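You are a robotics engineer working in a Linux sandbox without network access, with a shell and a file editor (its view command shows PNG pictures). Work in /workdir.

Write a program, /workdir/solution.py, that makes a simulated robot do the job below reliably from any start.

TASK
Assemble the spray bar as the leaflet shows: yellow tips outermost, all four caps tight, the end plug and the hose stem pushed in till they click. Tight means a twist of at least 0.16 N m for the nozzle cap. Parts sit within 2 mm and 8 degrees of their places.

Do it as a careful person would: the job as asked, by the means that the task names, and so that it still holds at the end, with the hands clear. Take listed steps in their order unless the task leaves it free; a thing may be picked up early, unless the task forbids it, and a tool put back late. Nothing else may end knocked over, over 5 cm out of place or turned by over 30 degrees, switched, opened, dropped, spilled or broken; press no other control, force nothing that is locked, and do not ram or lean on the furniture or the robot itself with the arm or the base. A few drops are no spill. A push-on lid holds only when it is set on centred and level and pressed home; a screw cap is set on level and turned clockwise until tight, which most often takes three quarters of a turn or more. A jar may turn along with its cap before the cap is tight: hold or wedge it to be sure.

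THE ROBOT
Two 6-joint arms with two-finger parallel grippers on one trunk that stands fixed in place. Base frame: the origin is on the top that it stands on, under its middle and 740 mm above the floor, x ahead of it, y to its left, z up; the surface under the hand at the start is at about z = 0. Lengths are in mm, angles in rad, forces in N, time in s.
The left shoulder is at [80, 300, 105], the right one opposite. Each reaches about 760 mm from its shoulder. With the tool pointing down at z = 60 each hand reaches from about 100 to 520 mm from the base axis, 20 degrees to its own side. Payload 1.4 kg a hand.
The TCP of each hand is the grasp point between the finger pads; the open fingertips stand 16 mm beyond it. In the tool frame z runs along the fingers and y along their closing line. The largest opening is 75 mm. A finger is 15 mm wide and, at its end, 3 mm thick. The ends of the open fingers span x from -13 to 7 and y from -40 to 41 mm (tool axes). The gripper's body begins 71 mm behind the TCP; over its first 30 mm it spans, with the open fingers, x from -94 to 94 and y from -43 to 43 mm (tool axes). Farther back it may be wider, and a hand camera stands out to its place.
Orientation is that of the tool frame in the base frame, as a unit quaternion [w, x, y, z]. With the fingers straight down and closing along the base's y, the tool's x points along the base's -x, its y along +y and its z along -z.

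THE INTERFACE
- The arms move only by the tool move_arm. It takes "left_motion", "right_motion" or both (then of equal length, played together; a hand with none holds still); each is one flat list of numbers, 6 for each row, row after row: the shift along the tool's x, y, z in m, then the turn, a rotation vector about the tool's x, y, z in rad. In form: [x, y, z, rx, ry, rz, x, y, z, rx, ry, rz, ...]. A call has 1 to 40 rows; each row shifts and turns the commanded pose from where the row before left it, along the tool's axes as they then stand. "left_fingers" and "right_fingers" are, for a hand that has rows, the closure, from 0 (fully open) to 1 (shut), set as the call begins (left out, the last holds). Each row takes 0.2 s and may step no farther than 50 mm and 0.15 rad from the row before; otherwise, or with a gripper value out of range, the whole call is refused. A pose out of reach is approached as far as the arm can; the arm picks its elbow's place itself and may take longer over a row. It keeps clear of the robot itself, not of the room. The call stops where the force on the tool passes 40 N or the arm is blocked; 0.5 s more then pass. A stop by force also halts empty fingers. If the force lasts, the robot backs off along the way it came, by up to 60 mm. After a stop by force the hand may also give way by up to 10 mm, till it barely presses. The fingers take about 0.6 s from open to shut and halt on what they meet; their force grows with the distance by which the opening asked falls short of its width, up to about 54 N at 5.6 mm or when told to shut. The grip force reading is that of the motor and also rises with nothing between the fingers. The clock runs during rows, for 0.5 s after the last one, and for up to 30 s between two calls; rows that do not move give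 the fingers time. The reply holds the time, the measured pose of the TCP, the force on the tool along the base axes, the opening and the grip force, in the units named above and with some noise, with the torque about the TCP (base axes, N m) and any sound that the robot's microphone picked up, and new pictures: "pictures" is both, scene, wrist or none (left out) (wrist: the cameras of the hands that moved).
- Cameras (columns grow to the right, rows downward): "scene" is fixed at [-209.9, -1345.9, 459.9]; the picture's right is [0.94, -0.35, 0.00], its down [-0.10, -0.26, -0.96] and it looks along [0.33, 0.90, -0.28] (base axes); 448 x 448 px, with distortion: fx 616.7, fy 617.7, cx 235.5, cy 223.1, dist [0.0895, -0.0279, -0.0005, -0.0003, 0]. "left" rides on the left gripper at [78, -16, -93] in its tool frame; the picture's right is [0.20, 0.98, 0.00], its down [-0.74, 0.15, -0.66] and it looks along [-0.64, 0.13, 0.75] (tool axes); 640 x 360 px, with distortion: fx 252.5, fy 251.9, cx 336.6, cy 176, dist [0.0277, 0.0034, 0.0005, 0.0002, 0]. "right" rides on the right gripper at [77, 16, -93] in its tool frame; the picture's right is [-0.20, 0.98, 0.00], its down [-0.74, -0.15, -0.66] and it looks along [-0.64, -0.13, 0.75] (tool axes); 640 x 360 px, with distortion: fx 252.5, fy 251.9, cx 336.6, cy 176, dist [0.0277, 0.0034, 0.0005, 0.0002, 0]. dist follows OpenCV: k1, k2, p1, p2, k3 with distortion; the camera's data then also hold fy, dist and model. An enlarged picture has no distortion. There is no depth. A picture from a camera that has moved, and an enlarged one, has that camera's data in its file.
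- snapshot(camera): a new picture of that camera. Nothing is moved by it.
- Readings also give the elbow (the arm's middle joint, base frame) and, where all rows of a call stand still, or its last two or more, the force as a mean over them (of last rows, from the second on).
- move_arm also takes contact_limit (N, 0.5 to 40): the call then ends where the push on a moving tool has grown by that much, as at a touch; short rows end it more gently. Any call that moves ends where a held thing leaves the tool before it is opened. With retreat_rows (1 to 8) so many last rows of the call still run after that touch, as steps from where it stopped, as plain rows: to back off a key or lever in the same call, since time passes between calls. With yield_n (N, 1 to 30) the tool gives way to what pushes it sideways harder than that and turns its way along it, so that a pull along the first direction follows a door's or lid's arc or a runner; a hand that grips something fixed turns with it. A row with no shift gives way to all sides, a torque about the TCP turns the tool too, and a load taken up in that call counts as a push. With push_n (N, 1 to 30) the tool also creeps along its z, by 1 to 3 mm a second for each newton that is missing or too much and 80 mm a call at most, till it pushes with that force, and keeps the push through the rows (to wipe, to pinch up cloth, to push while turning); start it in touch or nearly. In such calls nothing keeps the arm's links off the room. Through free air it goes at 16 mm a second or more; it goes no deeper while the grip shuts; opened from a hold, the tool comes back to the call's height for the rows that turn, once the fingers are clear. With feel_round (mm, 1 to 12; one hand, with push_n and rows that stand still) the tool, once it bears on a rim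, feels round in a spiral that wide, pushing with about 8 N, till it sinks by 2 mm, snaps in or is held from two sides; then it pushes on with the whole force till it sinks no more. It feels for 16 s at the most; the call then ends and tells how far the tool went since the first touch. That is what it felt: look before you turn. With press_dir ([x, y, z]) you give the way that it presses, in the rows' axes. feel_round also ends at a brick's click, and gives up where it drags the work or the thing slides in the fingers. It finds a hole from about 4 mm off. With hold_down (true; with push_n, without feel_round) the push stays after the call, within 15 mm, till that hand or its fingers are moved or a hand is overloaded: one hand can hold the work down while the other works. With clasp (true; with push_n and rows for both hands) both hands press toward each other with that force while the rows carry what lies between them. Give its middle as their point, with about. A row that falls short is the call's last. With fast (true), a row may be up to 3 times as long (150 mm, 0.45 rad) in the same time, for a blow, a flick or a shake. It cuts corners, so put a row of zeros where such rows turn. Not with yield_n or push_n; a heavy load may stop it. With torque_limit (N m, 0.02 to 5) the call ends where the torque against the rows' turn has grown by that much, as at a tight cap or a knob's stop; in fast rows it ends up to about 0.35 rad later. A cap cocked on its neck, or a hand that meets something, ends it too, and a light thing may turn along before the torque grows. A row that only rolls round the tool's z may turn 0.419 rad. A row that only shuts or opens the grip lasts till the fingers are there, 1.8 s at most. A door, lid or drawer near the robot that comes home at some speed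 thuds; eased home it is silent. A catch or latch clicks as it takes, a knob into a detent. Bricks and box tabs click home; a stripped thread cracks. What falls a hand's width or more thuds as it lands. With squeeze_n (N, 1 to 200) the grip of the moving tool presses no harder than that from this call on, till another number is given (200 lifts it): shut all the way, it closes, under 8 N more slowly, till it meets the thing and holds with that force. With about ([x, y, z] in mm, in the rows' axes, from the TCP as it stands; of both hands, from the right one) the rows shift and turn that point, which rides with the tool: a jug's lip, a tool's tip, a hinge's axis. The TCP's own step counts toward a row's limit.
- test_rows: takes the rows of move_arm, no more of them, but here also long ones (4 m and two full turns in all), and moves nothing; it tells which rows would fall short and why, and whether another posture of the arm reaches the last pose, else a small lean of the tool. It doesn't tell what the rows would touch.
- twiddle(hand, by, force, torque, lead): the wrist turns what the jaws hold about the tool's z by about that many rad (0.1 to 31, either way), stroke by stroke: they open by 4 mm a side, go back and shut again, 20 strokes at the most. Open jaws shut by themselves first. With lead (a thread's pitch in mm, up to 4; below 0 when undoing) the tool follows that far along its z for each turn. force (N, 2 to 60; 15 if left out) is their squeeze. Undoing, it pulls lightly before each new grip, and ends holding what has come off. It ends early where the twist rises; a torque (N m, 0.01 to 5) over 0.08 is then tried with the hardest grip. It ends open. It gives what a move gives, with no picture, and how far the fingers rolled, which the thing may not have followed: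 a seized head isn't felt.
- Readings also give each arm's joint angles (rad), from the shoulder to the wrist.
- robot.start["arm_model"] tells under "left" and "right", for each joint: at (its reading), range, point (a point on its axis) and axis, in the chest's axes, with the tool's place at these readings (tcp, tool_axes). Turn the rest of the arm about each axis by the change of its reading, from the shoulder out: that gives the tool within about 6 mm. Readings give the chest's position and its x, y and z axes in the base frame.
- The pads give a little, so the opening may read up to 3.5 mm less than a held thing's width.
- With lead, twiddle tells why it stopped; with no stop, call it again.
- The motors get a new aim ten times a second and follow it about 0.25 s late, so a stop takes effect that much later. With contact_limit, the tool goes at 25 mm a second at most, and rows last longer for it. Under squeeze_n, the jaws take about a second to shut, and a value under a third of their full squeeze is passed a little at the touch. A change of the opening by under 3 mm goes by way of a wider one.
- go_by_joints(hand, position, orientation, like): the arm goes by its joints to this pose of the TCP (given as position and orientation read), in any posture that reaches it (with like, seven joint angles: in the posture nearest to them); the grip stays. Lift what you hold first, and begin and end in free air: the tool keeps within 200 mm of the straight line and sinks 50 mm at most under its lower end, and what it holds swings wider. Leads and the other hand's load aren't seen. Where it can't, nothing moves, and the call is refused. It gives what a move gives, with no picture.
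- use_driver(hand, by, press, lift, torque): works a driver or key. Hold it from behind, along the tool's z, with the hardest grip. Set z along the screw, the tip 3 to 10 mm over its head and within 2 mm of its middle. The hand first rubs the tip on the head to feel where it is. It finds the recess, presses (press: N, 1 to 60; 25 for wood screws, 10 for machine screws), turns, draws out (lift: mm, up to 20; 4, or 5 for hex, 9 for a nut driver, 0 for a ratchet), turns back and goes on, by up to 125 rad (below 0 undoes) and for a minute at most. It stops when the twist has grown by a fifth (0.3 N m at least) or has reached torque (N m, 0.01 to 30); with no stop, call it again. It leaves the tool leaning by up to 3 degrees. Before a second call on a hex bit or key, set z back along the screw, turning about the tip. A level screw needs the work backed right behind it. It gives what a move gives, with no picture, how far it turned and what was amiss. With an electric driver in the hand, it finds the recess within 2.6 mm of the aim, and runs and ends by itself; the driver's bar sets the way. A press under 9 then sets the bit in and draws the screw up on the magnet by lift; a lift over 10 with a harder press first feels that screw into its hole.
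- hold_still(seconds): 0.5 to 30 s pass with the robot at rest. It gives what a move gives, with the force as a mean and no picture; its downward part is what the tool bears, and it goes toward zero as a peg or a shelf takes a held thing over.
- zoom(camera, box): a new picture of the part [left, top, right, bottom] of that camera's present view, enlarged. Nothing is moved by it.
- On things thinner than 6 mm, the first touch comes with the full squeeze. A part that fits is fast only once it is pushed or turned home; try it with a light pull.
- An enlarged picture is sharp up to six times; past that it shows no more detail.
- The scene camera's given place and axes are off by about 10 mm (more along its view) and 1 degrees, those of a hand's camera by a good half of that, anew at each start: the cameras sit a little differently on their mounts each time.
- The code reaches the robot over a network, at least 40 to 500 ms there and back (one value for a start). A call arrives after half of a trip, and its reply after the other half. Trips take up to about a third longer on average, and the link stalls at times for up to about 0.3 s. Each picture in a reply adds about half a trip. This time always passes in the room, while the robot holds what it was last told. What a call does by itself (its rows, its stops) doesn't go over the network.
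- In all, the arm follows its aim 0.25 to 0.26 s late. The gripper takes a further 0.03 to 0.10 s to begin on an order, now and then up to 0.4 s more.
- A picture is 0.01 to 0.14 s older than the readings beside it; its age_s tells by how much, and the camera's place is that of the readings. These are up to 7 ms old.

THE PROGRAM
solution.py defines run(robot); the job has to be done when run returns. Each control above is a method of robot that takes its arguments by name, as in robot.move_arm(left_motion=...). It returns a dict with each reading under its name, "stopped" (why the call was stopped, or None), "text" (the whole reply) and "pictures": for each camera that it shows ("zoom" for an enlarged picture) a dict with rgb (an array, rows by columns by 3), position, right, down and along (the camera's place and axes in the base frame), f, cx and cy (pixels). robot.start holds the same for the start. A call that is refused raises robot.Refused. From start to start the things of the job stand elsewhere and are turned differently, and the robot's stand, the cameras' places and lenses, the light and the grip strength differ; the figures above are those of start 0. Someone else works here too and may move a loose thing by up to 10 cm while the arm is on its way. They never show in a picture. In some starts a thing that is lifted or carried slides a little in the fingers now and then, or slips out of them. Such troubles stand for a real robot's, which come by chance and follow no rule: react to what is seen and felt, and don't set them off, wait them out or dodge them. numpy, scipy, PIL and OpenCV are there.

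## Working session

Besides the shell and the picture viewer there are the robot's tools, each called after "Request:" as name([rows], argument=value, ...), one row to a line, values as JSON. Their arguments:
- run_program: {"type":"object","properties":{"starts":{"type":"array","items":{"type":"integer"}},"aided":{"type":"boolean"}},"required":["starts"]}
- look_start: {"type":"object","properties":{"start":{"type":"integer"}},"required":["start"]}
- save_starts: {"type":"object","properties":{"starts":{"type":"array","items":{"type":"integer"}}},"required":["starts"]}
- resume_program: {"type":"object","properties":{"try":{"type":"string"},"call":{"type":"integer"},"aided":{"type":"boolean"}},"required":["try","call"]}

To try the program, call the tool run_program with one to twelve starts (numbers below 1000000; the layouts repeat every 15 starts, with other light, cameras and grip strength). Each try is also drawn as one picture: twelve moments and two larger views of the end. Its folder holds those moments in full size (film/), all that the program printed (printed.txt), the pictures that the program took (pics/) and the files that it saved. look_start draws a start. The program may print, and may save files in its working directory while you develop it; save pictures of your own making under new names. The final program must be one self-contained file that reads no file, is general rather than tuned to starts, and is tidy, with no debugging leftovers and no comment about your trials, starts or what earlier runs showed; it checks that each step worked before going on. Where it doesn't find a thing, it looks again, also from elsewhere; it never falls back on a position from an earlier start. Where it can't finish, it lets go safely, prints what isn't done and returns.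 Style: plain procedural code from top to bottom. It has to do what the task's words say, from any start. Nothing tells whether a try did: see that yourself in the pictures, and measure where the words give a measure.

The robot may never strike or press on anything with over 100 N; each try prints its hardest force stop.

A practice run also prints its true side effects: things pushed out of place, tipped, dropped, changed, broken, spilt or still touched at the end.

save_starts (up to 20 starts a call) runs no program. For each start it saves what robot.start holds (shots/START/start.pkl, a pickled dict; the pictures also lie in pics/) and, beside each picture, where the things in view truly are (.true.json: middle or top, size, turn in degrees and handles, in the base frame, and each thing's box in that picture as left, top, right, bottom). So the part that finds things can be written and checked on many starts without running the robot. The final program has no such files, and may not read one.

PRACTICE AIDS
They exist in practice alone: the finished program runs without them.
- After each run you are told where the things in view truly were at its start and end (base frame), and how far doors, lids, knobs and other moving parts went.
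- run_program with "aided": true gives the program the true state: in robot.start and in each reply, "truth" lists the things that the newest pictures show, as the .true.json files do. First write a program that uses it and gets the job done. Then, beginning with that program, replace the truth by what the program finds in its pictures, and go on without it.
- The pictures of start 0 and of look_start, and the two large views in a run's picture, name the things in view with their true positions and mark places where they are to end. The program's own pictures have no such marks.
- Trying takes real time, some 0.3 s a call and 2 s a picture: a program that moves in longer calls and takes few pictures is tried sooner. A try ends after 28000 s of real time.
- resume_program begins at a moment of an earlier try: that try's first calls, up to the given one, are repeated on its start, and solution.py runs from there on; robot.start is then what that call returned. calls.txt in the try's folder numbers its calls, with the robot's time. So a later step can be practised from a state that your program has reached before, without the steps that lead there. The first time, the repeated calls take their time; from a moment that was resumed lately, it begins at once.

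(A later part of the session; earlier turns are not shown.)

```bash
cd /workdir; cat runs/013_start4/notes.txt | cut -c1-230
```

```text
20 green 4 [(array([178., 212.,  26.]), 9), (array([ 453., -206.,   26.]), 9), (array([  79., -152.,   30.]), 7), (array([ 28., 142.,  28.]), 6)]
20 yellow 2 [(array([ 303., -324.,   12.]), 13), (array([399., -27.,  11.]), 6)]
20 red 2 [(array([444., -23.,  11.]), 9), (array([ 375., -437.,   11.]), 9)]
20 black 4 [(array([251., 244.,  11.]), 10.0), (array([ 381., -294.,   11.]), 10.0), (array([ 245., -430.,   11.]), 9.9), (array([103., -66.,  11.]), 9.9), (array([ 317., -166.,   11.]), 8.6), (array([ 317., -114.,   11.]), 7.2), 
20 orange 1 [(array([376., 262.,   9.]), 13)]
20 blue 1 [(array([ 432., -327.,   10.]), 7)]
20 PLAN green [178.1 211.9   0. ] [0. 0. 1.] (3.3, 'left', 0.0, 0.15, 3, array([336.4,  58.9,  54. ])) 3.7
22  examined (array([180.3, 211.8,   0.4]), array([ 0., -0.,  1.]), 1.0) [('filter', [182, 211, 15], 0)]
24   pick miss [ 0.7 -0.4  1. ]
26   at grip [ 0.4 -0.3 -0. ]
27   gripped 16.3 26.7 [-0.4  0.  13.8]
30   held [0.3 0.6 0.1] [-0.   0.3 -0.5] 1.0 30
30   goal [338.3  56.7  54.6] 1.0 34
30   aside [-1.9  1.7  0. ] gap 16.9 askew 0.6
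32   held [ 0.3 -0.1 -0.2] [-0.1  0.3 -1.2] 1.0 29
32   goal [338.4  56.9  54.4] 1.0 35
32   aside [-0.4 -0.7  0. ] gap 7.2 askew 0.4
34   held [ 0.2 -0.2 -0.2] [-0.2  0.1 -0.5] 1.0 30
34   goal [338.2  56.9  54.4] 1.0 34
34   aside [-0.4  0.8  0. ] gap 4.7 askew 0.4
36   held [0.  0.1 0.1] [ 0.2  0.2 -0.7] 1.0 29
36   goal [338.3  56.8  54.6] 1.0 35
36   aside [0.4 0.  0. ] gap 4.3 askew 0.1
37   push -0.1 lead 1.9 [1.2, -1.8, 1.1] True None
40   seated True [-0.3  0.2  0.4] [('filter', [340, 57, 69], 0)]
40 PLAN green [ 28.4 142.3   0. ] [0. 0. 1.] (5.0, 'left', 2.62, -0.2, 2, array([336.6, -19.1,  54. ])) 3.0
41    >> ["left hand out of reach, approached as far as the arm can: row 10 (row 10: the arm would meet the robot's body;"]
43  examined (array([ 27. , 142.8,   1.7]), array([ 0., -0.,  1.]), 1.0) [('filter', [31, 142, 15], 0)]
45   pick miss [-0.3 -0.1  0.5]
47   at grip [-0.6 -0.8 -0.5]
48   gripped 16.9 26.9 [-0.5 -0.  14.2]
51   held [0.9 0.6 0.1] [-0.1  0.2 -0.3] 1.0 35
51   goal [337.  -20.1  54.8] 1.0 36
51   aside [-2.  -0.1  0. ] gap 15.7 askew 0.5
53   held [ 0.1  0.  -0.1] [0.1 0.1 0.1] 1.0 35
53   goal [337.1 -20.1  54.8] 1.0 24
53   aside [-0.4 -0.2  0. ] gap 5.5 askew 0.3
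54   push 0.1 lead 2.1 [1.7, -2.8, 2.8] True None
57   seated True [-0.5 -0.2  0.5] [('filter', [340, -21, 69], 0)]
57 PLAN green [ 453.2 -205.9    0. ] [0. 0. 1.] (2.8, 'right', 1.31, 0.15, 0, array([ 337.2, -175.1,   54. ])) 3.8
60  examined (array([ 453.7, -203.3,   -1. ]), array([ 0., -0.,  1.]), 1.0) [('filter', [457, -209, 15], 0)]
62   pick miss [-0.2 -0.9 -0.8]
64   at grip [ 0.2 -0.9 -0.6]
65   gripped 16.7 27.4 [-0.2 -0.  12.2]
68   held [ 0.4 -0.1 -0.4] [ 0.2 -0.1 -0.7] 1.0 29
68   goal [ 338.2 -173.4   53.7] 1.0 38
68   aside [-2.3 -2.9  0. ] gap 21.7 askew 0.4
70   held [ 0.1  0.  -0.1] [-0.   0.1 -0.5] 1.0 29
70   goal [ 338.3 -173.5   53.7] 1.0 35
70   aside [1.1 0.9 0. ] gap 7.0 askew 0.4
72   held [ 0.1  0.  -0.1] [ 0.   0.1 -0.5] 1.0 29
72   goal [ 338.  -173.5   53.7] 1.0 35
72   aside [-0.4  0.   0. ] gap 5.4 askew 0.1
73   push 0.5 lead 2.5 [1.4, -0.8, 3.8] True None
76   seated True [-0.1  0.7  0.3] [('filter', [340, -177, 69], 0)]
76 PLAN green [  78.7 -151.8    0. ] [0. 0. 1.] (3.5, 'right', 0.79, 0.15, 1, array([336.9, -97.1,  54. ])) 3.1
78  examined (array([  78.8, -151.3,    1.8]), array([ 0., -0.,  1.]), 1.0) [('filter', [81, -152, 15], 0)]
80   pick miss [0.1 0.6 1.1]
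82   at grip [-0.2 -0.5 -0.7]
83   gripped 16.1 26.2 [ 0.9  0.  14.1]
86   held [-0.8 -0.1 -0.5] [-0.   0.1 -1.8] 1.0 28
86   goal [337.3 -95.2  53.6] 1.0 37
86   aside [-0.9 -1.9  0. ] gap 20.0 askew 0.4
88   held [ 0.1  0.1 -0.2] [ 0.1  0.1 -0.2] 0.96 27
88   goal [337.4 -95.1  53.8] 1.0 36
88   aside [0.8 0.  0. ] gap 5.5 askew 0.2
89   push 0.6 lead 2.6 [0.6, 0.4, 2.0] True None
92   seated True [-0.4 -0.1  0.1] [('filter', [340, -99, 69], 0)]
92 PLAN yellow [ 303.1 -324.3    0. ] [0. 0. 1.] (1.8, 'right', 5.24, 0.15, 0, array([ 337.2, -175.1,   78. ])) 1.2
94  examined (array([ 304.2, -324.6,    0.3]), array([0., 0., 1.]), 1.0) [('ay tip', [305, -327, 11], 0)]
96   pick miss [0.7 1.  2.2]
98   at grip [-0.6  1.6 -1.5]
99   gripped 10.8 28.1 [ 1.9  0.  13.2]
102   held [-0.8 -0.2 -0.7] [-0.2 -0.1 -3.4] 1.0 31
102   goal [ 337.5 -172.6   78. ] 1.0 72
102   aside [ 1.5 -3.2  0. ] gap 22.4 askew 0.4
104   held [-0.  -0.  -0.2] [-0.2 -0.4  0.1] 1.0 30
104   goal [ 337.4 -172.7   77.9] 0.99 55
104   aside [-0.2  1.   0. ] gap 6.5 askew 1.1
106   held [ 0.   0.  -0.1] [-0.  -0.3  2.1] 1.0 31
106   goal [ 337.3 -173.    78. ] 0.99 52
106   aside [ 0.1 -0.1  0. ] gap 5.6 askew 0.2
107   push 0.1 lead 2.1 [1.9, -0.2, 4.2] True None
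110   seated True [-0.   0.5  0.3] [('ay tip', [340, -176, 89], 0), ('filter', [340, -177, 69], 0)]
110 PLAN yellow [398.6 -26.6   0. ] [0. 0. 1.] (2.2, 'left', 0.0, 0.15, 3, array([336.4,  58.9,  78. ])) 2.0
113  examined (array([402.1, -27.4,   1.3]), array([-0.,  0.,  1.]), 1.0) [('ay tip', [404, -28, 11], 0)]
115   pick miss [0.6 0.1 2.1]
117   at grip [-0.4  0.1 -3.9]
119   at grip [-0.2 -0.4  0.4]
120   gripped 10.6 28.1 [-0.1 -0.  13.4]
123   held [0.3 0.5 0.5] [-0.2 -0.4  0.6] 0.88 25
123   goal [338.   57.   77.9] 1.0 70
123   aside [-1.1  2.3  0. ] gap 18.3 askew 0.2
125   held [ 0.2 -0.1 -0.6] [-0.1 -0.8  2.9] 1.0 29
125   goal [338.1  57.2  78.8] 1.0 50
125   aside [-0.3  0.2  0. ] gap 1.9 askew 0.6
126   push 0.3 lead 2.3 [1.0, -1.6, 2.5] True None
129   seated True [-0.2 -0.4 -0. ] [('filter', [340, 57, 69], 0), ('ay tip', [340, 57, 89], 0)]
129 PLAN red [ 375.1 -437.1    0. ] [0. 0. 1.] (2.7, 'right', 4.71, 0.15, 1, array([336.9, -97.1,  78. ])) 2.1
132  examined (array([ 376.4, -437.3,   -0.2]), array([0., 0., 1.]), 1.0) [('ay tip', [377, -441, 11], 0)]
134   pick miss [-0.2 -0.  -0.4]
136   at grip [ 0.4 -0.3 -0.3]
137   gripped 10.6 28.4 [-0.1  0.  10.8]
140   held [-0.6 -0.1 -0.5] [ 0.2 -0.7  0.6] 1.0 21
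140   goal [336.6 -94.8  77.8] 1.0 72
140   aside [ 2.6 -1.9  0. ] gap 19.5 askew 0.6
142   held [ 0.1  0.1 -0.2] [ 0.1 -0.3 -1.9] 1.0 21
142   goal [336.7 -94.9  77.5] 1.0 56
142   aside [-0.9 -0.4  0. ] gap 8.7 askew 0.8
144   held [ 0.  -0.  -0.1] [-0.1 -0.3 -2.5] 1.0 21
144   goal [336.6 -95.1  77.5] 1.0 54
144   aside [0. 0. 0.] gap 5.2 askew 0.4
145   push 0.1 lead 2.1 [0.5, 0.0, 4.2] True None
148   seated True [-0.3 -0.5  0.7] [('ay tip', [339, -99, 89], 0), ('filter', [340, -99, 69], 0)]
148 PLAN red [443.7 -22.7   0. ] [0. 0. 1.] (2.4, 'right', 1.31, 0.15, 2, array([336.6, -19.1,  78. ])) 2.1
150  examined (array([443.8, -19.4,  -0.6]), array([ 0., -0.,  1.]), 1.0) [('ay tip', [449, -25, 11], 0)]
152   pick miss [ 0.4  0.4 -1. ]
154   at grip [ 0.5 -1.1 -0.4]
155   gripped 10.8 26.8 [ 1.6  0.  15.5]
158   held [-1.2 -0.1 -2.5] [-0.1 -0.  -2. ] 1.0 31
158   goal [336.2 -16.7  77.6] 0.98 62
158   aside [-0.  -3.1  0. ] gap 17.3 askew 0.5
160   held [ 0.1  0.1 -0.3] [-0.1 -0.4  1.5] 1.0 31
160   goal [336.3 -16.7  77.7] 0.97 53
160   aside [-0.2  0.1  0. ] gap 6.5 askew 0.6
161   push 0.3 lead 2.3 [1.4, 1.5, 2.0] True None
164   seated True [-0.2 -0.5  0.1] [('filter', [340, -21, 69], 0), ('ay tip', [340, -20, 89], 0)]
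164 PLAN black [ 244.8 -430.1    0. ] [0. 0. 1.] (2.1, 'right', 0.26, 0.15, 0, array([ 337.2, -175.1,   73.5])) 1.5
166  examined (array([ 247.6, -428.6,    0.2]), array([ 0., -0.,  1.]), 0.91) [('le cap', [247, -432, 11], 0)]
166 PLAN black [ 247.6 -428.6    0.2] [ 0. -0.  1.] (2.1, 'right', 0.0, 0.15, 0, array([ 337.2, -175.1,   73.5])) 0.3
168  examined (array([ 246.8, -430.5,   -0.1]), array([ 0., -0.,  1.]), 0.84) [('le cap', [247, -432, 11], 0)]
170   pick miss [-0.2  0.2  0.6]
172   at grip [-0.6 -0.3 -0.3]
173   gripped 29.3 27.0 [-0.2  0.   9.9]
176   held [-0.5 -0.3 -1. ] [-0.7 -0.1 -0.4] 0.99 63
176   goal [ 336.7 -173.7   75.8] 0.89 68
176   aside [ 1.  -1.4  0. ] gap 14.6 askew 0.5
178   held [-0.1 -0.   0.1] [-0.1 -0.   0.1] 0.97 62
178   goal [ 337.4 -173.2   74.5] 0.98 61
178   aside [-0.6 -1.3  0. ] gap 6.9 askew 0.2
180   held [ 0.  -0.  -0.1] [-0.2  0.  -0.3] 0.95 61
180   goal [ 337.4 -172.9   74.2] 0.95 62
180   aside [-0.3 -0.5  0. ] gap 6.5 askew 0.3
181   push 0.4 lead 2.4 [-0.1, 0.5, 1.3] True None
182   stroke 140 False [-0.17, 0.09, 0.06] [1.3, 0.2, 0.7] 29.3 None
185   regrip True [ 337.2 -172.6   71.5] [-3.1 -0.1 -2.8] 1
187   regrip True [ 336.9 -172.7   71.5] [ 1.  -0.5  0.1] 1
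188   gripped 29.0 54.4 [ 1.4  0.  10.9]
189   stroke 180 False [-0.12, 0.04, 0.07] [2.9, 1.2, 0.9] 29.1 None
192   regrip True [ 336.9 -172.6   70.2] [-1.5 -0.8 -2. ] 0
194   regrip True [ 337.1 -172.4   70.3] [-0.  -0.1 -0.8] 0
195   gripped 29.0 55.1 [ 0.   0.  11.3]
196   stroke 181 False [-0.21, 0.23, 0.06] [0.1, -0.4, 0.4] 28.8 None
199   regrip True [ 337.2 -173.    68.9] [ 0.  -1.  -2.1] 0
200   gripped 29.3 55.3 [ 1.3  0.  12.9]
201   stroke 179 False [-0.22, 0.12, 0.0] [1.0, 1.0, 0.2] 28.8 None
204   regrip True [ 337.  -172.4   67.8] [-0.7  0.7 -1.1] 0
205   gripped 28.9 54.7 [-0.4  0.  12.3]
206    >> ['stopped in row 8 (right hand): the torque grew by the amount asked; the commanded pose is now the measured one']
206   stroke 47 True [-0.06, -0.02, -0.07] [-0.6, 0.9, -0.3] 28.9 stopped in row 8 (right hand): the torque grew by the amount asked; the commanded pose is now the measured one
210   cap done True 725 True [ 1.3 -1.6 -6.7] [('ay tip', [340, -177, 89], 0), ('filter', [340, -177, 69], 0), ('le cap', [340, -177, 79], 0)]
210 PLAN black [250.8 243.9   0. ] [0. 0. 1.] (1.8, 'left', 0.0, 0.15, 3, array([336.4,  58.9,  73.5])) 0.9
213  examined (array([251.8, 242.5,  -1.5]), array([0., 0., 1.]), 0.93) [('le cap', [253, 241, 11], 0)]
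213 PLAN black [251.8 242.5  -1.5] [0. 0. 1.] (1.9, 'left', 0.0, 0.15, 3, array([336.4,  58.9,  73.5])) 0.5
215  examined (array([251.8, 241.6,  -1.1]), array([ 0., -0.,  1.]), 0.89) [('le cap', [253, 241, 11], 0)]
217   pick miss [-0.5  0.3  0.8]
219   at grip [-0.8 -0.5  0.2]
220   gripped 29.3 26.6 [-0.1  0.   9.1]
223   held [0.1 0.7 0. ] [ 0.4  0.2 -0.9] 0.97 62
223   goal [337.9  57.4  74.2] 1.0 83
223   aside [-2.   0.9  0. ] gap 20.6 askew 0.5
225   held [ 0.   0.  -0.1] [ 0.1 -0.1  0.3] 0.97 62
225   goal [337.1  57.7  75.8] 0.9 59
225   aside [0.7 0.5 0. ] gap 2.8 askew 0.3
227   held [-0. -0.  0.] [-0.  -0.  -0.1] 0.96 61
227   goal [337.7  57.2  75.2] 0.96 67
227   aside [0.2 0.1 0. ] gap 5.3 askew 0.0
228   push -0.7 lead 1.3 [1.0, -1.2, -0.1] True None
229   stroke 85 False [0.08, 0.16, 0.06] [1.6, -1.6, 0.6] 29.3 None
232   regrip True [338.7  59.2  72.8] [ 2.3  2.7 -2.2] 1
234   regrip True [338.5  59.2  72.5] [ 0.2  0.9 -1.3] 1
235   gripped 28.8 54.6 [-0.7  0.  12.4]
236   stroke 180 False [0.06, 0.3, 0.08] [2.6, -1.8, 1.1] 28.8 None
239   regrip True [338.5  59.5  71.3] [-0.2  1.5  0.3] 0
240   gripped 29.0 55.3 [-0.4  0.  11.1]
241   stroke 180 False [0.2, 0.39, 0.06] [2.2, -2.3, -0.1] 28.8 None
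244   regrip True [338.5  59.6  70.3] [-0.9 -2.2 -1.8] 0
246   regrip True [338.1  59.   70. ] [ 0.7 -2.5 -2.4] 0
248   regrip True [338.2  59.1  69.8] [-0.2 -0.1 -0.7] -1
249   gripped 29.0 55.3 [ 0.2 -0.  10.7]
250   stroke 182 False [0.14, 0.39, 0.01] [1.2, -1.0, 1.0] 29.0 None
253   regrip True [338.5  59.6  68.9] [0.9 1.3 0.7] 1
254   gripped 28.8 54.9 [-0.6  0.  10.5]
255    >> ['stopped in row 16 (left hand): the torque grew by the amount asked; the commanded pose is now the measured one']
255   stroke 95 True [0.28, -0.25, -0.22] [-0.4, -0.3, 0.6] 29.0 stopped in row 16 (left hand): the torque grew by the amount asked; the commanded pose is now the measured one
259   cap done True 722 True [ 0.7 -0.2 -7. ] [('filter', [340, 57, 69], 0), ('ay tip', [340, 57, 89], 0), ('le cap', [340, 57, 79], 0)]
259 PLAN black [ 380.8 -294.1    0. ] [0. 0. 1.] (2.0, 'right', 5.76, 0.15, 1, array([336.9, -97.1,  73.5])) 1.5
262  examined (array([ 382.4, -293.9,   -1.6]), array([ 0., -0.,  1.]), 0.91) [('le cap', [383, -297, 11], 0)]
262 PLAN black [ 382.4 -293.9   -1.6] [ 0. -0.  1.] (2.5, 'right', 2.88, 0.15, 1, array([336.9, -97.1,  73.5])) 1.0
264  examined (array([ 380.5, -292. ,   -1.6]), array([0., 0., 1.]), 0.85) [('le cap', [383, -297, 11], 0)]
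266   pick miss [ 0.3  0.3 -0.7]
268   at grip [0.8 0.5 0.4]
269   gripped 28.8 27.2 [-0.9  0.   7.9]
272   held [-0.4 -0.2 -0.6] [-0.1  0.2  1.1] 0.96 60
272   goal [337.1 -94.8  72.8] 0.84 76
272   aside [ 1.6 -2.5  0. ] gap 21.8 askew 0.2
274   held [ 0.  0. -0.] [-0.1 -0.1 -0.1] 0.79 50
274   goal [337.6 -94.5  71.7] 0.89 59
274   aside [-1.5  0.8  0. ] gap 5.1 askew 0.2
276   held [-0.1  0.   0.2] [-0.4 -0.2  0.2] 0.79 49
276   goal [337.9 -94.   71. ] 0.88 61
276   aside [-0.2 -0.9  0. ] gap 4.4 askew 0.4
278   held [ 0.1  0.2 -0.4] [0.3 0.6 0.3] 0.83 52
278   goal [337.9 -94.3  71.2] 0.87 67
278   aside [1.4 1.  0. ] gap 6.7 askew 1.0
280   held [-0.1 -0.2  0.4] [-0.  -0.4 -0.4] 0.79 49
280   goal [338.3 -94.4  70.9] 0.85 63
280   aside [ 0.2 -0.4  0. ] gap 6.2 askew 0.1
281   push 0.4 lead 2.4 [1.8, 1.0, 2.2] True None
282   stroke 99 False [0.0, -0.06, 0.04] [1.1, 0.1, 3.3] 28.8 None
285   regrip True [336.1 -95.8  71.9] [-2.6 -4.8  4.2] -1
287   regrip True [336.4 -96.1  71.9] [-0.  -1.1  0.8] 0
288   gripped 28.7 55.2 [ 0.3 -0.  11. ]
289   stroke 194 False [-0.18, 0.2, 0.1] [3.1, 2.5, 1.0] 28.7 None
292   regrip True [336.2 -94.8  70.1] [-0.1  3.  -2.4] 0
294   regrip True [336.2 -94.9  70.1] [ 1.3  0.8 -1.4] 0
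295   gripped 29.3 55.2 [ 0.4  0.  12. ]
296   stroke 180 False [-0.24, 0.25, 0.08] [2.9, 1.0, 2.7] 28.7 None
299   regrip True [336.  -95.   69.1] [-2.1 -1.   0.2] 0
300   gripped 29.1 54.5 [-0.6  0.  11.7]
301   stroke 179 False [-0.3, 0.23, 0.06] [0.6, 0.2, 0.1] 29.1 None
304   regrip True [336.  -95.1  67.5] [-0.6 -0.9 -1.2] 0
305   gripped 28.8 54.8 [ 0.6  0.  12.1]
306    >> ['stopped in row 12 (right hand): the torque grew by the amount asked; the commanded pose is now the measured on']
306   stroke 68 True [0.0, -0.05, -0.15] [-0.3, 1.1, 1.3] 28.8 stopped in row 12 (right hand): the torque grew by the amount asked; the commanded pose is now the measured one
310   cap done True 721 True [-0.1 -2.1 -3.6] [('ay tip', [339, -99, 89], 0), ('filter', [340, -99, 69], 0), ('le cap', [340, -99, 79], 0)]
310 PLAN black [102.8 -66.1   0. ] [0. 0. 1.] (2.7, 'right', 1.05, 0.15, 2, array([336.6, -19.1,  73.5])) 2.8
312  examined (array([100.4, -63.4,   0.2]), array([0., 0., 1.]), 0.86) [('le cap', [103, -65, 11], 0)]
312 PLAN black [100.4 -63.4   0.2] [0. 0. 1.] (3.3, 'right', 6.02, 0.15, 2, array([336.6, -19.1,  73.5])) 1.1
314  examined (array([100.2, -63.3,   0.5]), array([0., 0., 1.]), 0.85) [('le cap', [103, -65, 11], 0)]
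316   pick miss [-0.3 -0.9 -0. ]
318   at grip [-0.2 -1.5 -1.1]
319   gripped 28.6 28.7 [ 1.5  0.  10.5]
322   held [-0.7 -0.1 -0.2] [-0.  -0.1  0.6] 0.88 57
322   goal [335.5 -17.   74.4] 0.99 82
322   aside [ 3.2 -1.6  0. ] gap 17.3 askew 0.5
324   held [-0.2 -0.2  0.9] [0.6 0.9 0. ] 0.73 46
324   goal [335.8 -17.1  74.2] 1.0 68
324   aside [-1.   0.4  0. ] gap 5.7 askew 0.9
326   held [ 0.1  0.2 -0.7] [-0.1 -0.7  0.1] 0.74 48
326   goal [336.  -17.1  74.2] 1.0 71
326   aside [-0.4  0.4  0. ] gap 5.8 askew 0.5
327   push -2.1 lead -0.1 [3.3, 1.7, 1.7] True None
328   stroke 135 False [0.01, -0.06, 0.0] [-0.9, -1.7, -2.7] 28.4 None
331   regrip True [335.2 -17.6  71.5] [-0.8 -1.4 -2.5] 0
333   regrip True [335.7 -17.6  71.6] [1.6 1.6 0.2] 0
334   gripped 28.9 55.7 [ 0.7  0.  11.3]
335   stroke 195 False [-0.29, 0.13, 0.1] [0.6, 0.6, 0.3] 28.9 None
338   regrip True [335.8 -17.4  69.9] [ 0.7  0.8 -3.7] -1
340   regrip True [335.7 -17.3  69.9] [-0.5 -0.6 -2.5] -1
342   regrip True [335.6 -17.1  69.8] [0.6 0.5 0.7] 0
343   gripped 29.1 54.7 [-0.3 -0.  10.3]
344   stroke 179 False [-0.21, 0.13, 0.07] [2.2, 2.0, 2.2] 28.9 None
347   regrip True [335.1 -16.8  68.9] [-1.9 -0.1  1.2] 0
348   gripped 29.1 55.1 [-1.1  0.  10.5]
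349   stroke 179 False [-0.23, 0.07, 0.03] [-0.3, -1.1, 0.5] 28.5 None
352   regrip True [335.3 -17.1  67.6] [-0.6 -1.9 -1. ] 0
353   gripped 28.9 54.8 [ 1.  -0.  11.9]
354    >> ['stopped in row 6 (right hand): the torque grew by the amount asked; the commanded pose is now the measured one']
354   stroke 32 True [-0.1, 0.19, -0.06] [0.9, 0.5, 0.8] 28.9 stopped in row 6 (right hand): the torque grew by the amount asked; the commanded pose is now the measured one
358   cap done True 720 True [ 1.3 -0.6 -6.6] [('filter', [340, -21, 69], 0), ('ay tip', [340, -21, 89], 0), ('le cap', [340, -21, 79], 0)]
358 PLAN orange [359.4 262.3   8.8] [1. 0. 0.] False 0.0
361  examined (array([383.9, 244.9,   9.5]), array([-0.3,  1. , -0. ]), 1.0) [('d plug', [382, 258, 10], 90)]
361 PLAN orange [383.9 244.9   9.5] [-0.3  1.  -0. ] (2.4, 'left', 3.14, -1.22, 'orange', array([336.2,  95.3,  40. ])) 1.0
363  examined (array([384. , 241.3,   9.3]), array([-0.3,  1. ,  0. ]), 1.0) [('d plug', [382, 258, 10], 90)]
365   pick miss [-0.9 -0.1 -0.9]
367   at grip [-0.6 -0.4  0.1]
368   gripped 21.7 27.2 [-0.7  0.  10.5]
371   held [ 1.   0.6 -0.3] [-0.1  0.1  0.5] 0.98 47
371   goal [336.4  93.3  40.9] 1.0 24
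371   aside [-1.7 -0.   2.8] gap 21.2 askew 0.3
373   held [-0.  -0.1 -0. ] [ 0.2  0.1 -0.1] 0.98 46
373   goal [336.9  91.6  40.4] 1.0 20
373   aside [-0.2 -0.   1.8] gap 6.7 askew 0.4
375   held [-0.1 -0.   0.1] [ 0.1  0.1 -0.1] 0.98 46
375   goal [336.9  90.8  40.2] 1.0 21
375   aside [-0.1 -0.   0.4] gap 5.5 askew 0.2
376   push -0.2 lead 3.8 [-2.2, 2.9, 0.0] False None
377   push -0.4 lead 7.5 [-0.8, 1.6, 0.0] False None
378   push -0.7 lead 10.8 [-1.6, 4.7, -0.4] False None
379   push -0.8 lead 14.1 [1.4, 1.6, 0.9] False None
380   push -1.0 lead 17.1 [1.6, 2.9, 1.3] False None
381    >> ['heard: snap']
381   push -1.9 lead 19.2 [2.2, 3.8, -1.2] True None
382    >> ['heard: pop']
383   held [ 0.2  0.6 -0. ] [-1.2 -0.5 -0.6] 0.85 41
383   port gap [0.2 0.6 0.2] 0.97
386   seated False [0. 0. 0.] [('d plug', [340, 114, 38], 98)]
386 NOT SEATED
386 PLAN blue [ 406.1 -326.6   10. ] [1. 0. 0.] False 0.0
389  examined (array([ 432.7, -300.2,    9.1]), array([ 0., -1., -0.]), 0.96) [('e stem', [434, -331, 10], 90)]
389 PLAN blue [ 432.7 -300.2    9.1] [ 0. -1. -0.] (2.1, 'right', 3.14, -1.43, 'blue', array([ 337.3, -211.5,   40. ])) 0.4
391  examined (array([ 432.5, -300.5,    9. ]), array([ 0., -1., -0.]), 0.95) [('e stem', [434, -331, 10], 90)]
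393   pick miss [0.3 0.  0.4]
395   at grip [-0.1 -0.6 -0.8]
396   gripped 22.0 26.6 [ 0.3  0.  10.2]
399   held [-0.4 -0.1 -0.6] [-0.4 -0.3  0.1] 0.86 63
399   goal [ 336.9 -212.9   42.1] 1.0 27
399   aside [-1.1 -0.   1.1] gap 17.9 askew 0.7
401   held [ 0.1  0.  -0.1] [ 0.1 -0.2 -1. ] 0.84 61
401   goal [ 336.3 -213.2   42.7] 1.0 22
401   aside [ 1.3  0.  -0.1] gap 5.0 askew 0.2
403   held [-0.  0.  0.] [-0.1  0.1  0.4] 0.86 63
403   goal [ 336.3 -212.9   42.6] 1.0 22
403   aside [0.8 0.  0.6] gap 4.2 askew 0.0
405   held [-0.  -0.1  0.1] [ 0.   0.  -0.1] 0.86 61
405   goal [ 336.7 -212.8   42.3] 1.0 27
405   aside [-0.9 -0.  -0.8] gap 6.8 askew 0.2
406   push 5.5 lead 9.5 [0.2, -3.8, -1.2] False None
407   push -3.3 lead 10.2 [1.1, -3.1, -3.1] False None
408   push -4.1 lead 10.2 [1.6, -3.7, -2.7] False None
409   push -4.1 lead 10.1 [3.7, -2.0, -2.0] False None
410   push -4.0 lead 10.1 [3.4, -2.4, -4.4] False None
411   push -4.1 lead 10.0 [3.2, -3.1, -5.3] False None
412   push -4.0 lead 10.0 [3.5, -2.9, -6.1] False None
413   push -3.8 lead 10.3 [3.9, -2.6, -7.6] False None
414   push -3.9 lead 10.4 [2.0, -3.2, -7.8] False None
415   push -3.9 lead 10.5 [1.8, -3.3, -9.4] False None
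417   held [ 0.2  0.7 -1.3] [-0.7  0.8  0.5] 0.76 56
417   port gap [-0.1  0.9 -0. ] 0.71
420   seated True [ 0.9  1.  -2.8] [('e stem', [340, -240, 40], 90)]
```

```bash
cd /workdir; grep -n "push_n\|press_dir" dev/*.py | head; echo ---; sed -n '/PLAN orange/,$p' runs/013_start10/notes.txt | cut -c1-150; echo ----; sed -n '/PLAN orange/,$p' runs/013_start0/notes.txt | grep -v "held\|goal" | cut -c1-150
```

```text
---
376 PLAN orange [266.2 330.   10.7] [1. 0. 0.] False 0.0
378  examined (array([280.3, 311.9,  10. ]), array([ 0.2,  1. , -0. ]), 1.0) [('d plug', [279, 329, 10], 90)]
378 PLAN orange [280.3 311.9  10. ] [ 0.2  1.  -0. ] (2.8, 'left', 3.14, -1.43, 'orange', array([343.6, 191.2,  40. ])) 0.5
380  examined (array([278.6, 310.1,  10.2]), array([0.2, 1. , 0. ]), 1.0) [('d plug', [279, 329, 10], 90)]
382   pick miss [ 0.3  0.4 -0.2]
384   at grip [1.5 0.2 0.4]
385   gripped 21.5 30.7 [-0.1  0.   9.8]
388   held [-0.2  0.3  0.1] [0.3 0.3 0.5] 0.85 44
388   goal [342.7 190.6  41.2] 1.0 38
388   aside [-0.   0.   1.9] gap 20.4 askew 0.3
390   held [ 0.  0. -0.] [ 0.  -0.   0.4] 0.81 43
390   goal [342.7 189.8  40.5] 1.0 31
390   aside [-0.6  0.   0.5] gap 5.8 askew 0.1
391   push -0.6 lead 3.4 [-1.5, 3.2, -1.7] False None
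392   push -1.0 lead 6.4 [1.7, 2.8, -1.1] False None
393   push -1.2 lead 9.2 [0.9, 2.6, -2.0] False None
394   push -1.5 lead 11.7 [0.3, 2.1, -2.5] False None
395   push -1.7 lead 14.1 [2.0, 2.7, -2.5] False None
396    >> ['heard: snap']
396   push -2.3 lead 15.8 [1.4, 4.1, -4.3] True None
397    >> ['heard: pop']
398   held [ 0.6 -0.5  0.1] [ 0.6 -2.2  0.2] 0.69 35
398   port gap [-0.5 -1.  -0.3] 1.0
399    >> ['heard: snap']
401   seated True [ 0.1 -0.6  0.1] [('d plug', [340, 210, 40], 90)]
401 PLAN blue [ 493.9 -219.2    9.6] [1. 0. 0.] False 0.0
404  examined (array([ 534.9, -197.2,   10.3]), array([-0.6, -0.8,  0. ]), 0.92) [('e stem', [517, -218, 10], 90)]
404 PLAN blue [ 534.9 -197.2   10.3] [-0.6 -0.8  0. ] (2.7, 'right', 3.14, -1.22, 'blue', array([ 342.7, -115.6,   40. ])) 0.3
406  examined (array([ 533.8, -196.8,   10.2]), array([-0.6, -0.8,  0. ]), 0.96) [('e stem', [517, -218, 10], 90)]
408   pick miss [-0.2  0.4 -1.9]
410   at grip [ 0.5 -1.5 -1. ]
411   gripped 21.9 30.5 [ 0.4 -0.  10.9]
414   held [-0.7  0.1 -0.7] [-0.9  0.1 -1.7] 0.95 66
414   goal [ 341.8 -116.4   41.2] 1.0 27
414   aside [ 2.1 -0.   2.5] gap 17.8 askew 0.9
416   held [ 0. -0.  0.] [ 0.  -0.   0.2] 0.93 64
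416   goal [ 341.7 -115.9   41.1] 0.98 30
416   aside [-0.9  0.   0.3] gap 6.3 askew 0.1
418   held [ 0. -0. -0.] [ 0.  -0.  -0.1] 0.93 63
418   goal [ 341.8 -115.6   40.8] 0.98 29
418   aside [-0.4  0.  -0.6] gap 4.3 askew 0.3
419   push -1.4 lead 2.6 [-0.4, -1.7, 1.3] False None
420   push -1.6 lead 4.9 [-0.3, -2.0, 0.6] False None
421   push -1.8 lead 7.1 [-1.4, -2.9, 0.0] False None
422   push -1.9 lead 9.2 [-0.4, -2.5, 1.0] False None
423   push -2.2 lead 10.9 [0.8, -1.3, 0.5] False None
424   push -2.3 lead 12.6 [2.2, -2.4, 0.0] False None
425   push -2.5 lead 14.0 [1.7, -3.0, -0.2] False None
426    >> ['heard: snap']
426   push -3.3 lead 14.7 [-0.6, -4.5, -1.0] True None
428   held [ 0.2 -0.1  0.2] [ 0.3 -0.9  0.3] 0.82 56
428   port gap [-0.1 -0.1  0.1] 0.97
431   seated True [ 1.1  1.2 -0.8] [('e stem', [340, -139, 40], 90)]
----
411 PLAN orange [252.5 132.8  10.2] [1. 0. 0.] False 0.0
414  examined (array([281.6, 116.9,  11.1]), array([-0.6,  0.8,  0. ]), 1.0) [('d plug', [263, 126, 10], 90)]
414 PLAN orange [281.6 116.9  11.1] [-0.6  0.8  0. ] (2.5, 'left', 3.14, -1.21, 'orange', array([349.3, -52.2,  40. ])) 1.2
416  examined (array([281.5, 115.4,  10.8]), array([-0.6,  0.8,  0. ]), 1.0) [('d plug', [263, 126, 10], 90)]
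418   pick miss [-0.8  0.2 -0.6]
420   at grip [-0.4  0.1 -1.1]
421   gripped 21.8 26.6 [ 0.6  0.  10.6]
424   aside [3.9 0.  3.9] gap 21.9 askew 0.5
426   aside [-0.8 -0.   0. ] gap 4.9 askew 0.6
428   aside [-0.  -0.  -0.2] gap 5.4 askew 0.4
429   push -0.5 lead 3.5 [-0.7, 2.2, 1.4] False None
430   push -0.7 lead 6.8 [1.2, 0.4, 1.7] False None
431   push -1.0 lead 9.8 [-0.7, 2.6, 2.2] False None
432   push -1.0 lead 12.8 [0.8, 1.5, 3.5] False None
433   push -1.2 lead 15.6 [-2.3, 4.5, 1.3] False None
434   push -1.4 lead 18.2 [0.2, 3.3, 3.1] False None
435    >> ['heard: snap']
435   push -2.3 lead 19.9 [-1.1, 5.1, 1.9] True None
436    >> ['heard: pop']
437   port gap [-0.2 -0.5 -0.1] 1.0
440   seated False [0. 0. 0.] [('d plug', [340, -36, 38], 98)]
440 NOT SEATED
440 PLAN blue [ 351.1 -545.4    8.6] [1. 0. 0.] False 0.0
443  examined (array([ 367.7, -524. ,   11.1]), array([ 0.5, -0.9,  0. ]), 0.98) [('e stem', [364, -552, 10], 90)]
443 PLAN blue [ 367.7 -524.    11.1] [ 0.5 -0.9  0. ] (3.6, 'right', 0.0, 1.72, 'blue', array([ 352.8, -359. ,   40. ])) 0.3
445  examined (array([ 367.7, -525.6,   11. ]), array([ 0.5, -0.9,  0. ]), 1.0) [('e stem', [364, -552, 10], 90)]
447   pick miss [-0.1  1.1  0.7]
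449   at grip [ 0.2  0.2 -0.3]
450   gripped 21.8 26.9 [-0.4  0.   9.5]
453   aside [-0.1 -0.   0.3] gap 18.4 askew 0.3
455 MISS
462 laid down [ 345.2 -420.    10.2] [ 1. -0.  0.]
462 PLAN blue [ 345.2 -420.    10.2] [ 1. -0.  0.] (5.1, 'right', 0.0, 1.47, 'blue', array([ 352.8, -359. ,   40. ])) 0.4
464  examined (array([ 342.4, -419.2,   11. ]), array([ 1., -0., -0.]), 0.96) [('e stem', [354, -424, 10], 90)]
466   pick miss [ 0.3 -0.1  1.4]
468   at grip [ 0.3 -0.  -1.7]
470   at grip [ 1.3 -0.5 -0.3]
471   gripped 22.2 26.7 [-1.4  0.   9.9]
474   aside [-2.2 -0.   0.7] gap 20.1 askew 0.3
476 MISS
483 laid down [ 344.4 -420.7   10.9] [ 1. -0. -0.]
483 PLAN blue [ 344.4 -420.7   10.9] [ 1. -0. -0.] (6.3, 'right', 0.0, 1.47, 'blue', array([ 352.8, -359. ,   40. ])) 0.5
485  examined (array([ 343.9, -419.8,   10.9]), array([ 1.,  0., -0.]), 0.95) [('e stem', [356, -425, 10], 90)]
487   pick miss [-0.6 -0.1  0.3]
489   at grip [-0.8 -0.3 -0.3]
490   gripped 21.9 26.5 [0.  0.  9.6]
493   aside [-2.6 -0.   2.4] gap 16.1 askew 0.3
495 MISS
502 laid down [ 345.4 -420.9   10.5] [ 1. -0. -0.]
502 PLAN blue [ 345.4 -420.9   10.5] [ 1. -0. -0.] (7.7, 'right', 0.0, 1.73, 'blue', array([ 352.8, -359. ,   40. ])) 0.6
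504  examined (array([ 345.8, -419.8,   10.9]), array([ 1.,  0., -0.]), 0.99) [('e stem', [356, -425, 10], 90)]
506   pick miss [-0.5 -2.6 -0.8]
508   pick miss [0.7 0.7 1. ]
510   at grip [ 1.  -0.1  0.3]
511   gripped 21.8 26.9 [-2.2  0.   9.3]
514   aside [ 1.8  0.  -0.8] gap 21.0 askew 0.8
516 MISS
523 laid down [ 344.5 -420.2   12.7] [ 1. -0. -0.]
523 PLAN blue [ 344.5 -420.2   12.7] [ 1. -0. -0.] (8.7, 'right', 6.02, 1.72, 'blue', array([ 352.8, -359. ,   40. ])) 0.7
525  examined (array([ 343.8, -416.5,   10.9]), array([ 1., -0., -0.]), 0.98) [('e stem', [354, -421, 10], 90)]
525 PLAN blue [ 343.8 -416.5   10.9] [ 1. -0. -0.] (8.9, 'right', 0.0, 1.73, 'blue', array([ 352.8, -359. ,   40. ])) 0.6
527  examined (array([ 344. , -416. ,   10.8]), array([ 1., -0., -0.]), 0.99) [('e stem', [354, -421, 10], 90)]
529   pick miss [ 0.2 -0.6 -1.7]
531   at grip [-1.3 -0.5  0.6]
532   gripped 22.2 27.1 [0.5 0.  9. ]
535   aside [-3.9 -0.  -0. ] gap 17.2 askew 1.8
537 MISS
544 laid down [ 344.9 -420.     9.9] [1. 0. 0.]
544 PLAN blue [ 344.9 -420.     9.9] [1. 0. 0.] (10.2, 'right', 0.0, 1.47, 'blue', array([ 352.8, -359. ,   40. ])) 0.5
546  examined (array([ 341.5, -418.8,   11. ]), array([ 1.,  0., -0.]), 0.94) [('e stem', [354, -424, 10], 90)]
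548   pick miss [-0.1  0.3  0.2]
550   at grip [ 0.7  0.1 -1.1]
551   gripped 21.7 26.6 [-0.8  0.  10.8]
554   aside [1.2 0.  0.9] gap 19.1 askew 0.6
556 MISS
563 laid down [ 345.1 -421.1   10.3] [ 1. -0.  0.]
563 PLAN blue [ 345.1 -421.1   10.3] [ 1. -0.  0.] (2.4, 'right', 0.0, 1.72, None, array([ 147.9, -167.2,    9.9])) 6.4
565  examined (array([ 345.7, -420.7,   11. ]), array([ 1., -0., -0.]), 0.99) [('e stem', [356, -426, 10], 90)]
567   pick miss [-0.3 -0.5 -1.5]
569   at grip [ 0.1 -0.6 -0.5]
570   gripped 22.2 27.2 [-0.4  0.  10.6]
577 laid down [ 149.  -166.7   11.7] [ 0.9 -0.5  0. ]
577 PLAN blue [ 149.  -166.7   11.7] [ 0.9 -0.5  0. ] (3.1, 'right', 3.14, -1.41, 'blue', array([ 352.8, -359. ,   40. ])) 0.8
579  examined (array([ 145.9, -166.4,   12.6]), array([ 0.9, -0.5, -0. ]), 0.98) [('e stem', [158, -182, 10], 90)]
581   pick miss [ 0.2 -0.3 -0.4]
583   at grip [ 0.3  0.9 -0.2]
584   gripped 21.8 26.3 [-0.5  0.  10.9]
587   aside [-2.9 -0.  -2.5] gap 19.2 askew 0.4
589   aside [ 0.5  0.  -1.1] gap 6.3 askew 0.1
591   aside [0.6 0.  1.7] gap 4.9 askew 0.2
593   aside [-0.5 -0.   0.2] gap 4.9 askew 0.3
594   push -1.1 lead 2.9 [1.4, -2.0, 0.5] False None
595   push -1.5 lead 5.4 [1.0, -2.7, -1.6] False None
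596   push -1.9 lead 7.4 [0.5, -3.1, -1.8] False None
597   push -2.2 lead 9.2 [0.9, -3.5, -2.9] False None
598   push -2.3 lead 10.9 [-0.2, -2.1, -3.7] False None
599   push -2.4 lead 12.5 [1.0, -3.6, -2.6] False None
600    >> ['heard: snap']
600   push -3.2 lead 13.3 [1.5, -4.4, -6.3] True None
602   port gap [ 1.1 -1.7  0.1] 0.33
605   seated True [-1.   0.5 -0.2] [('e stem', [340, -389, 40], 90)]
```

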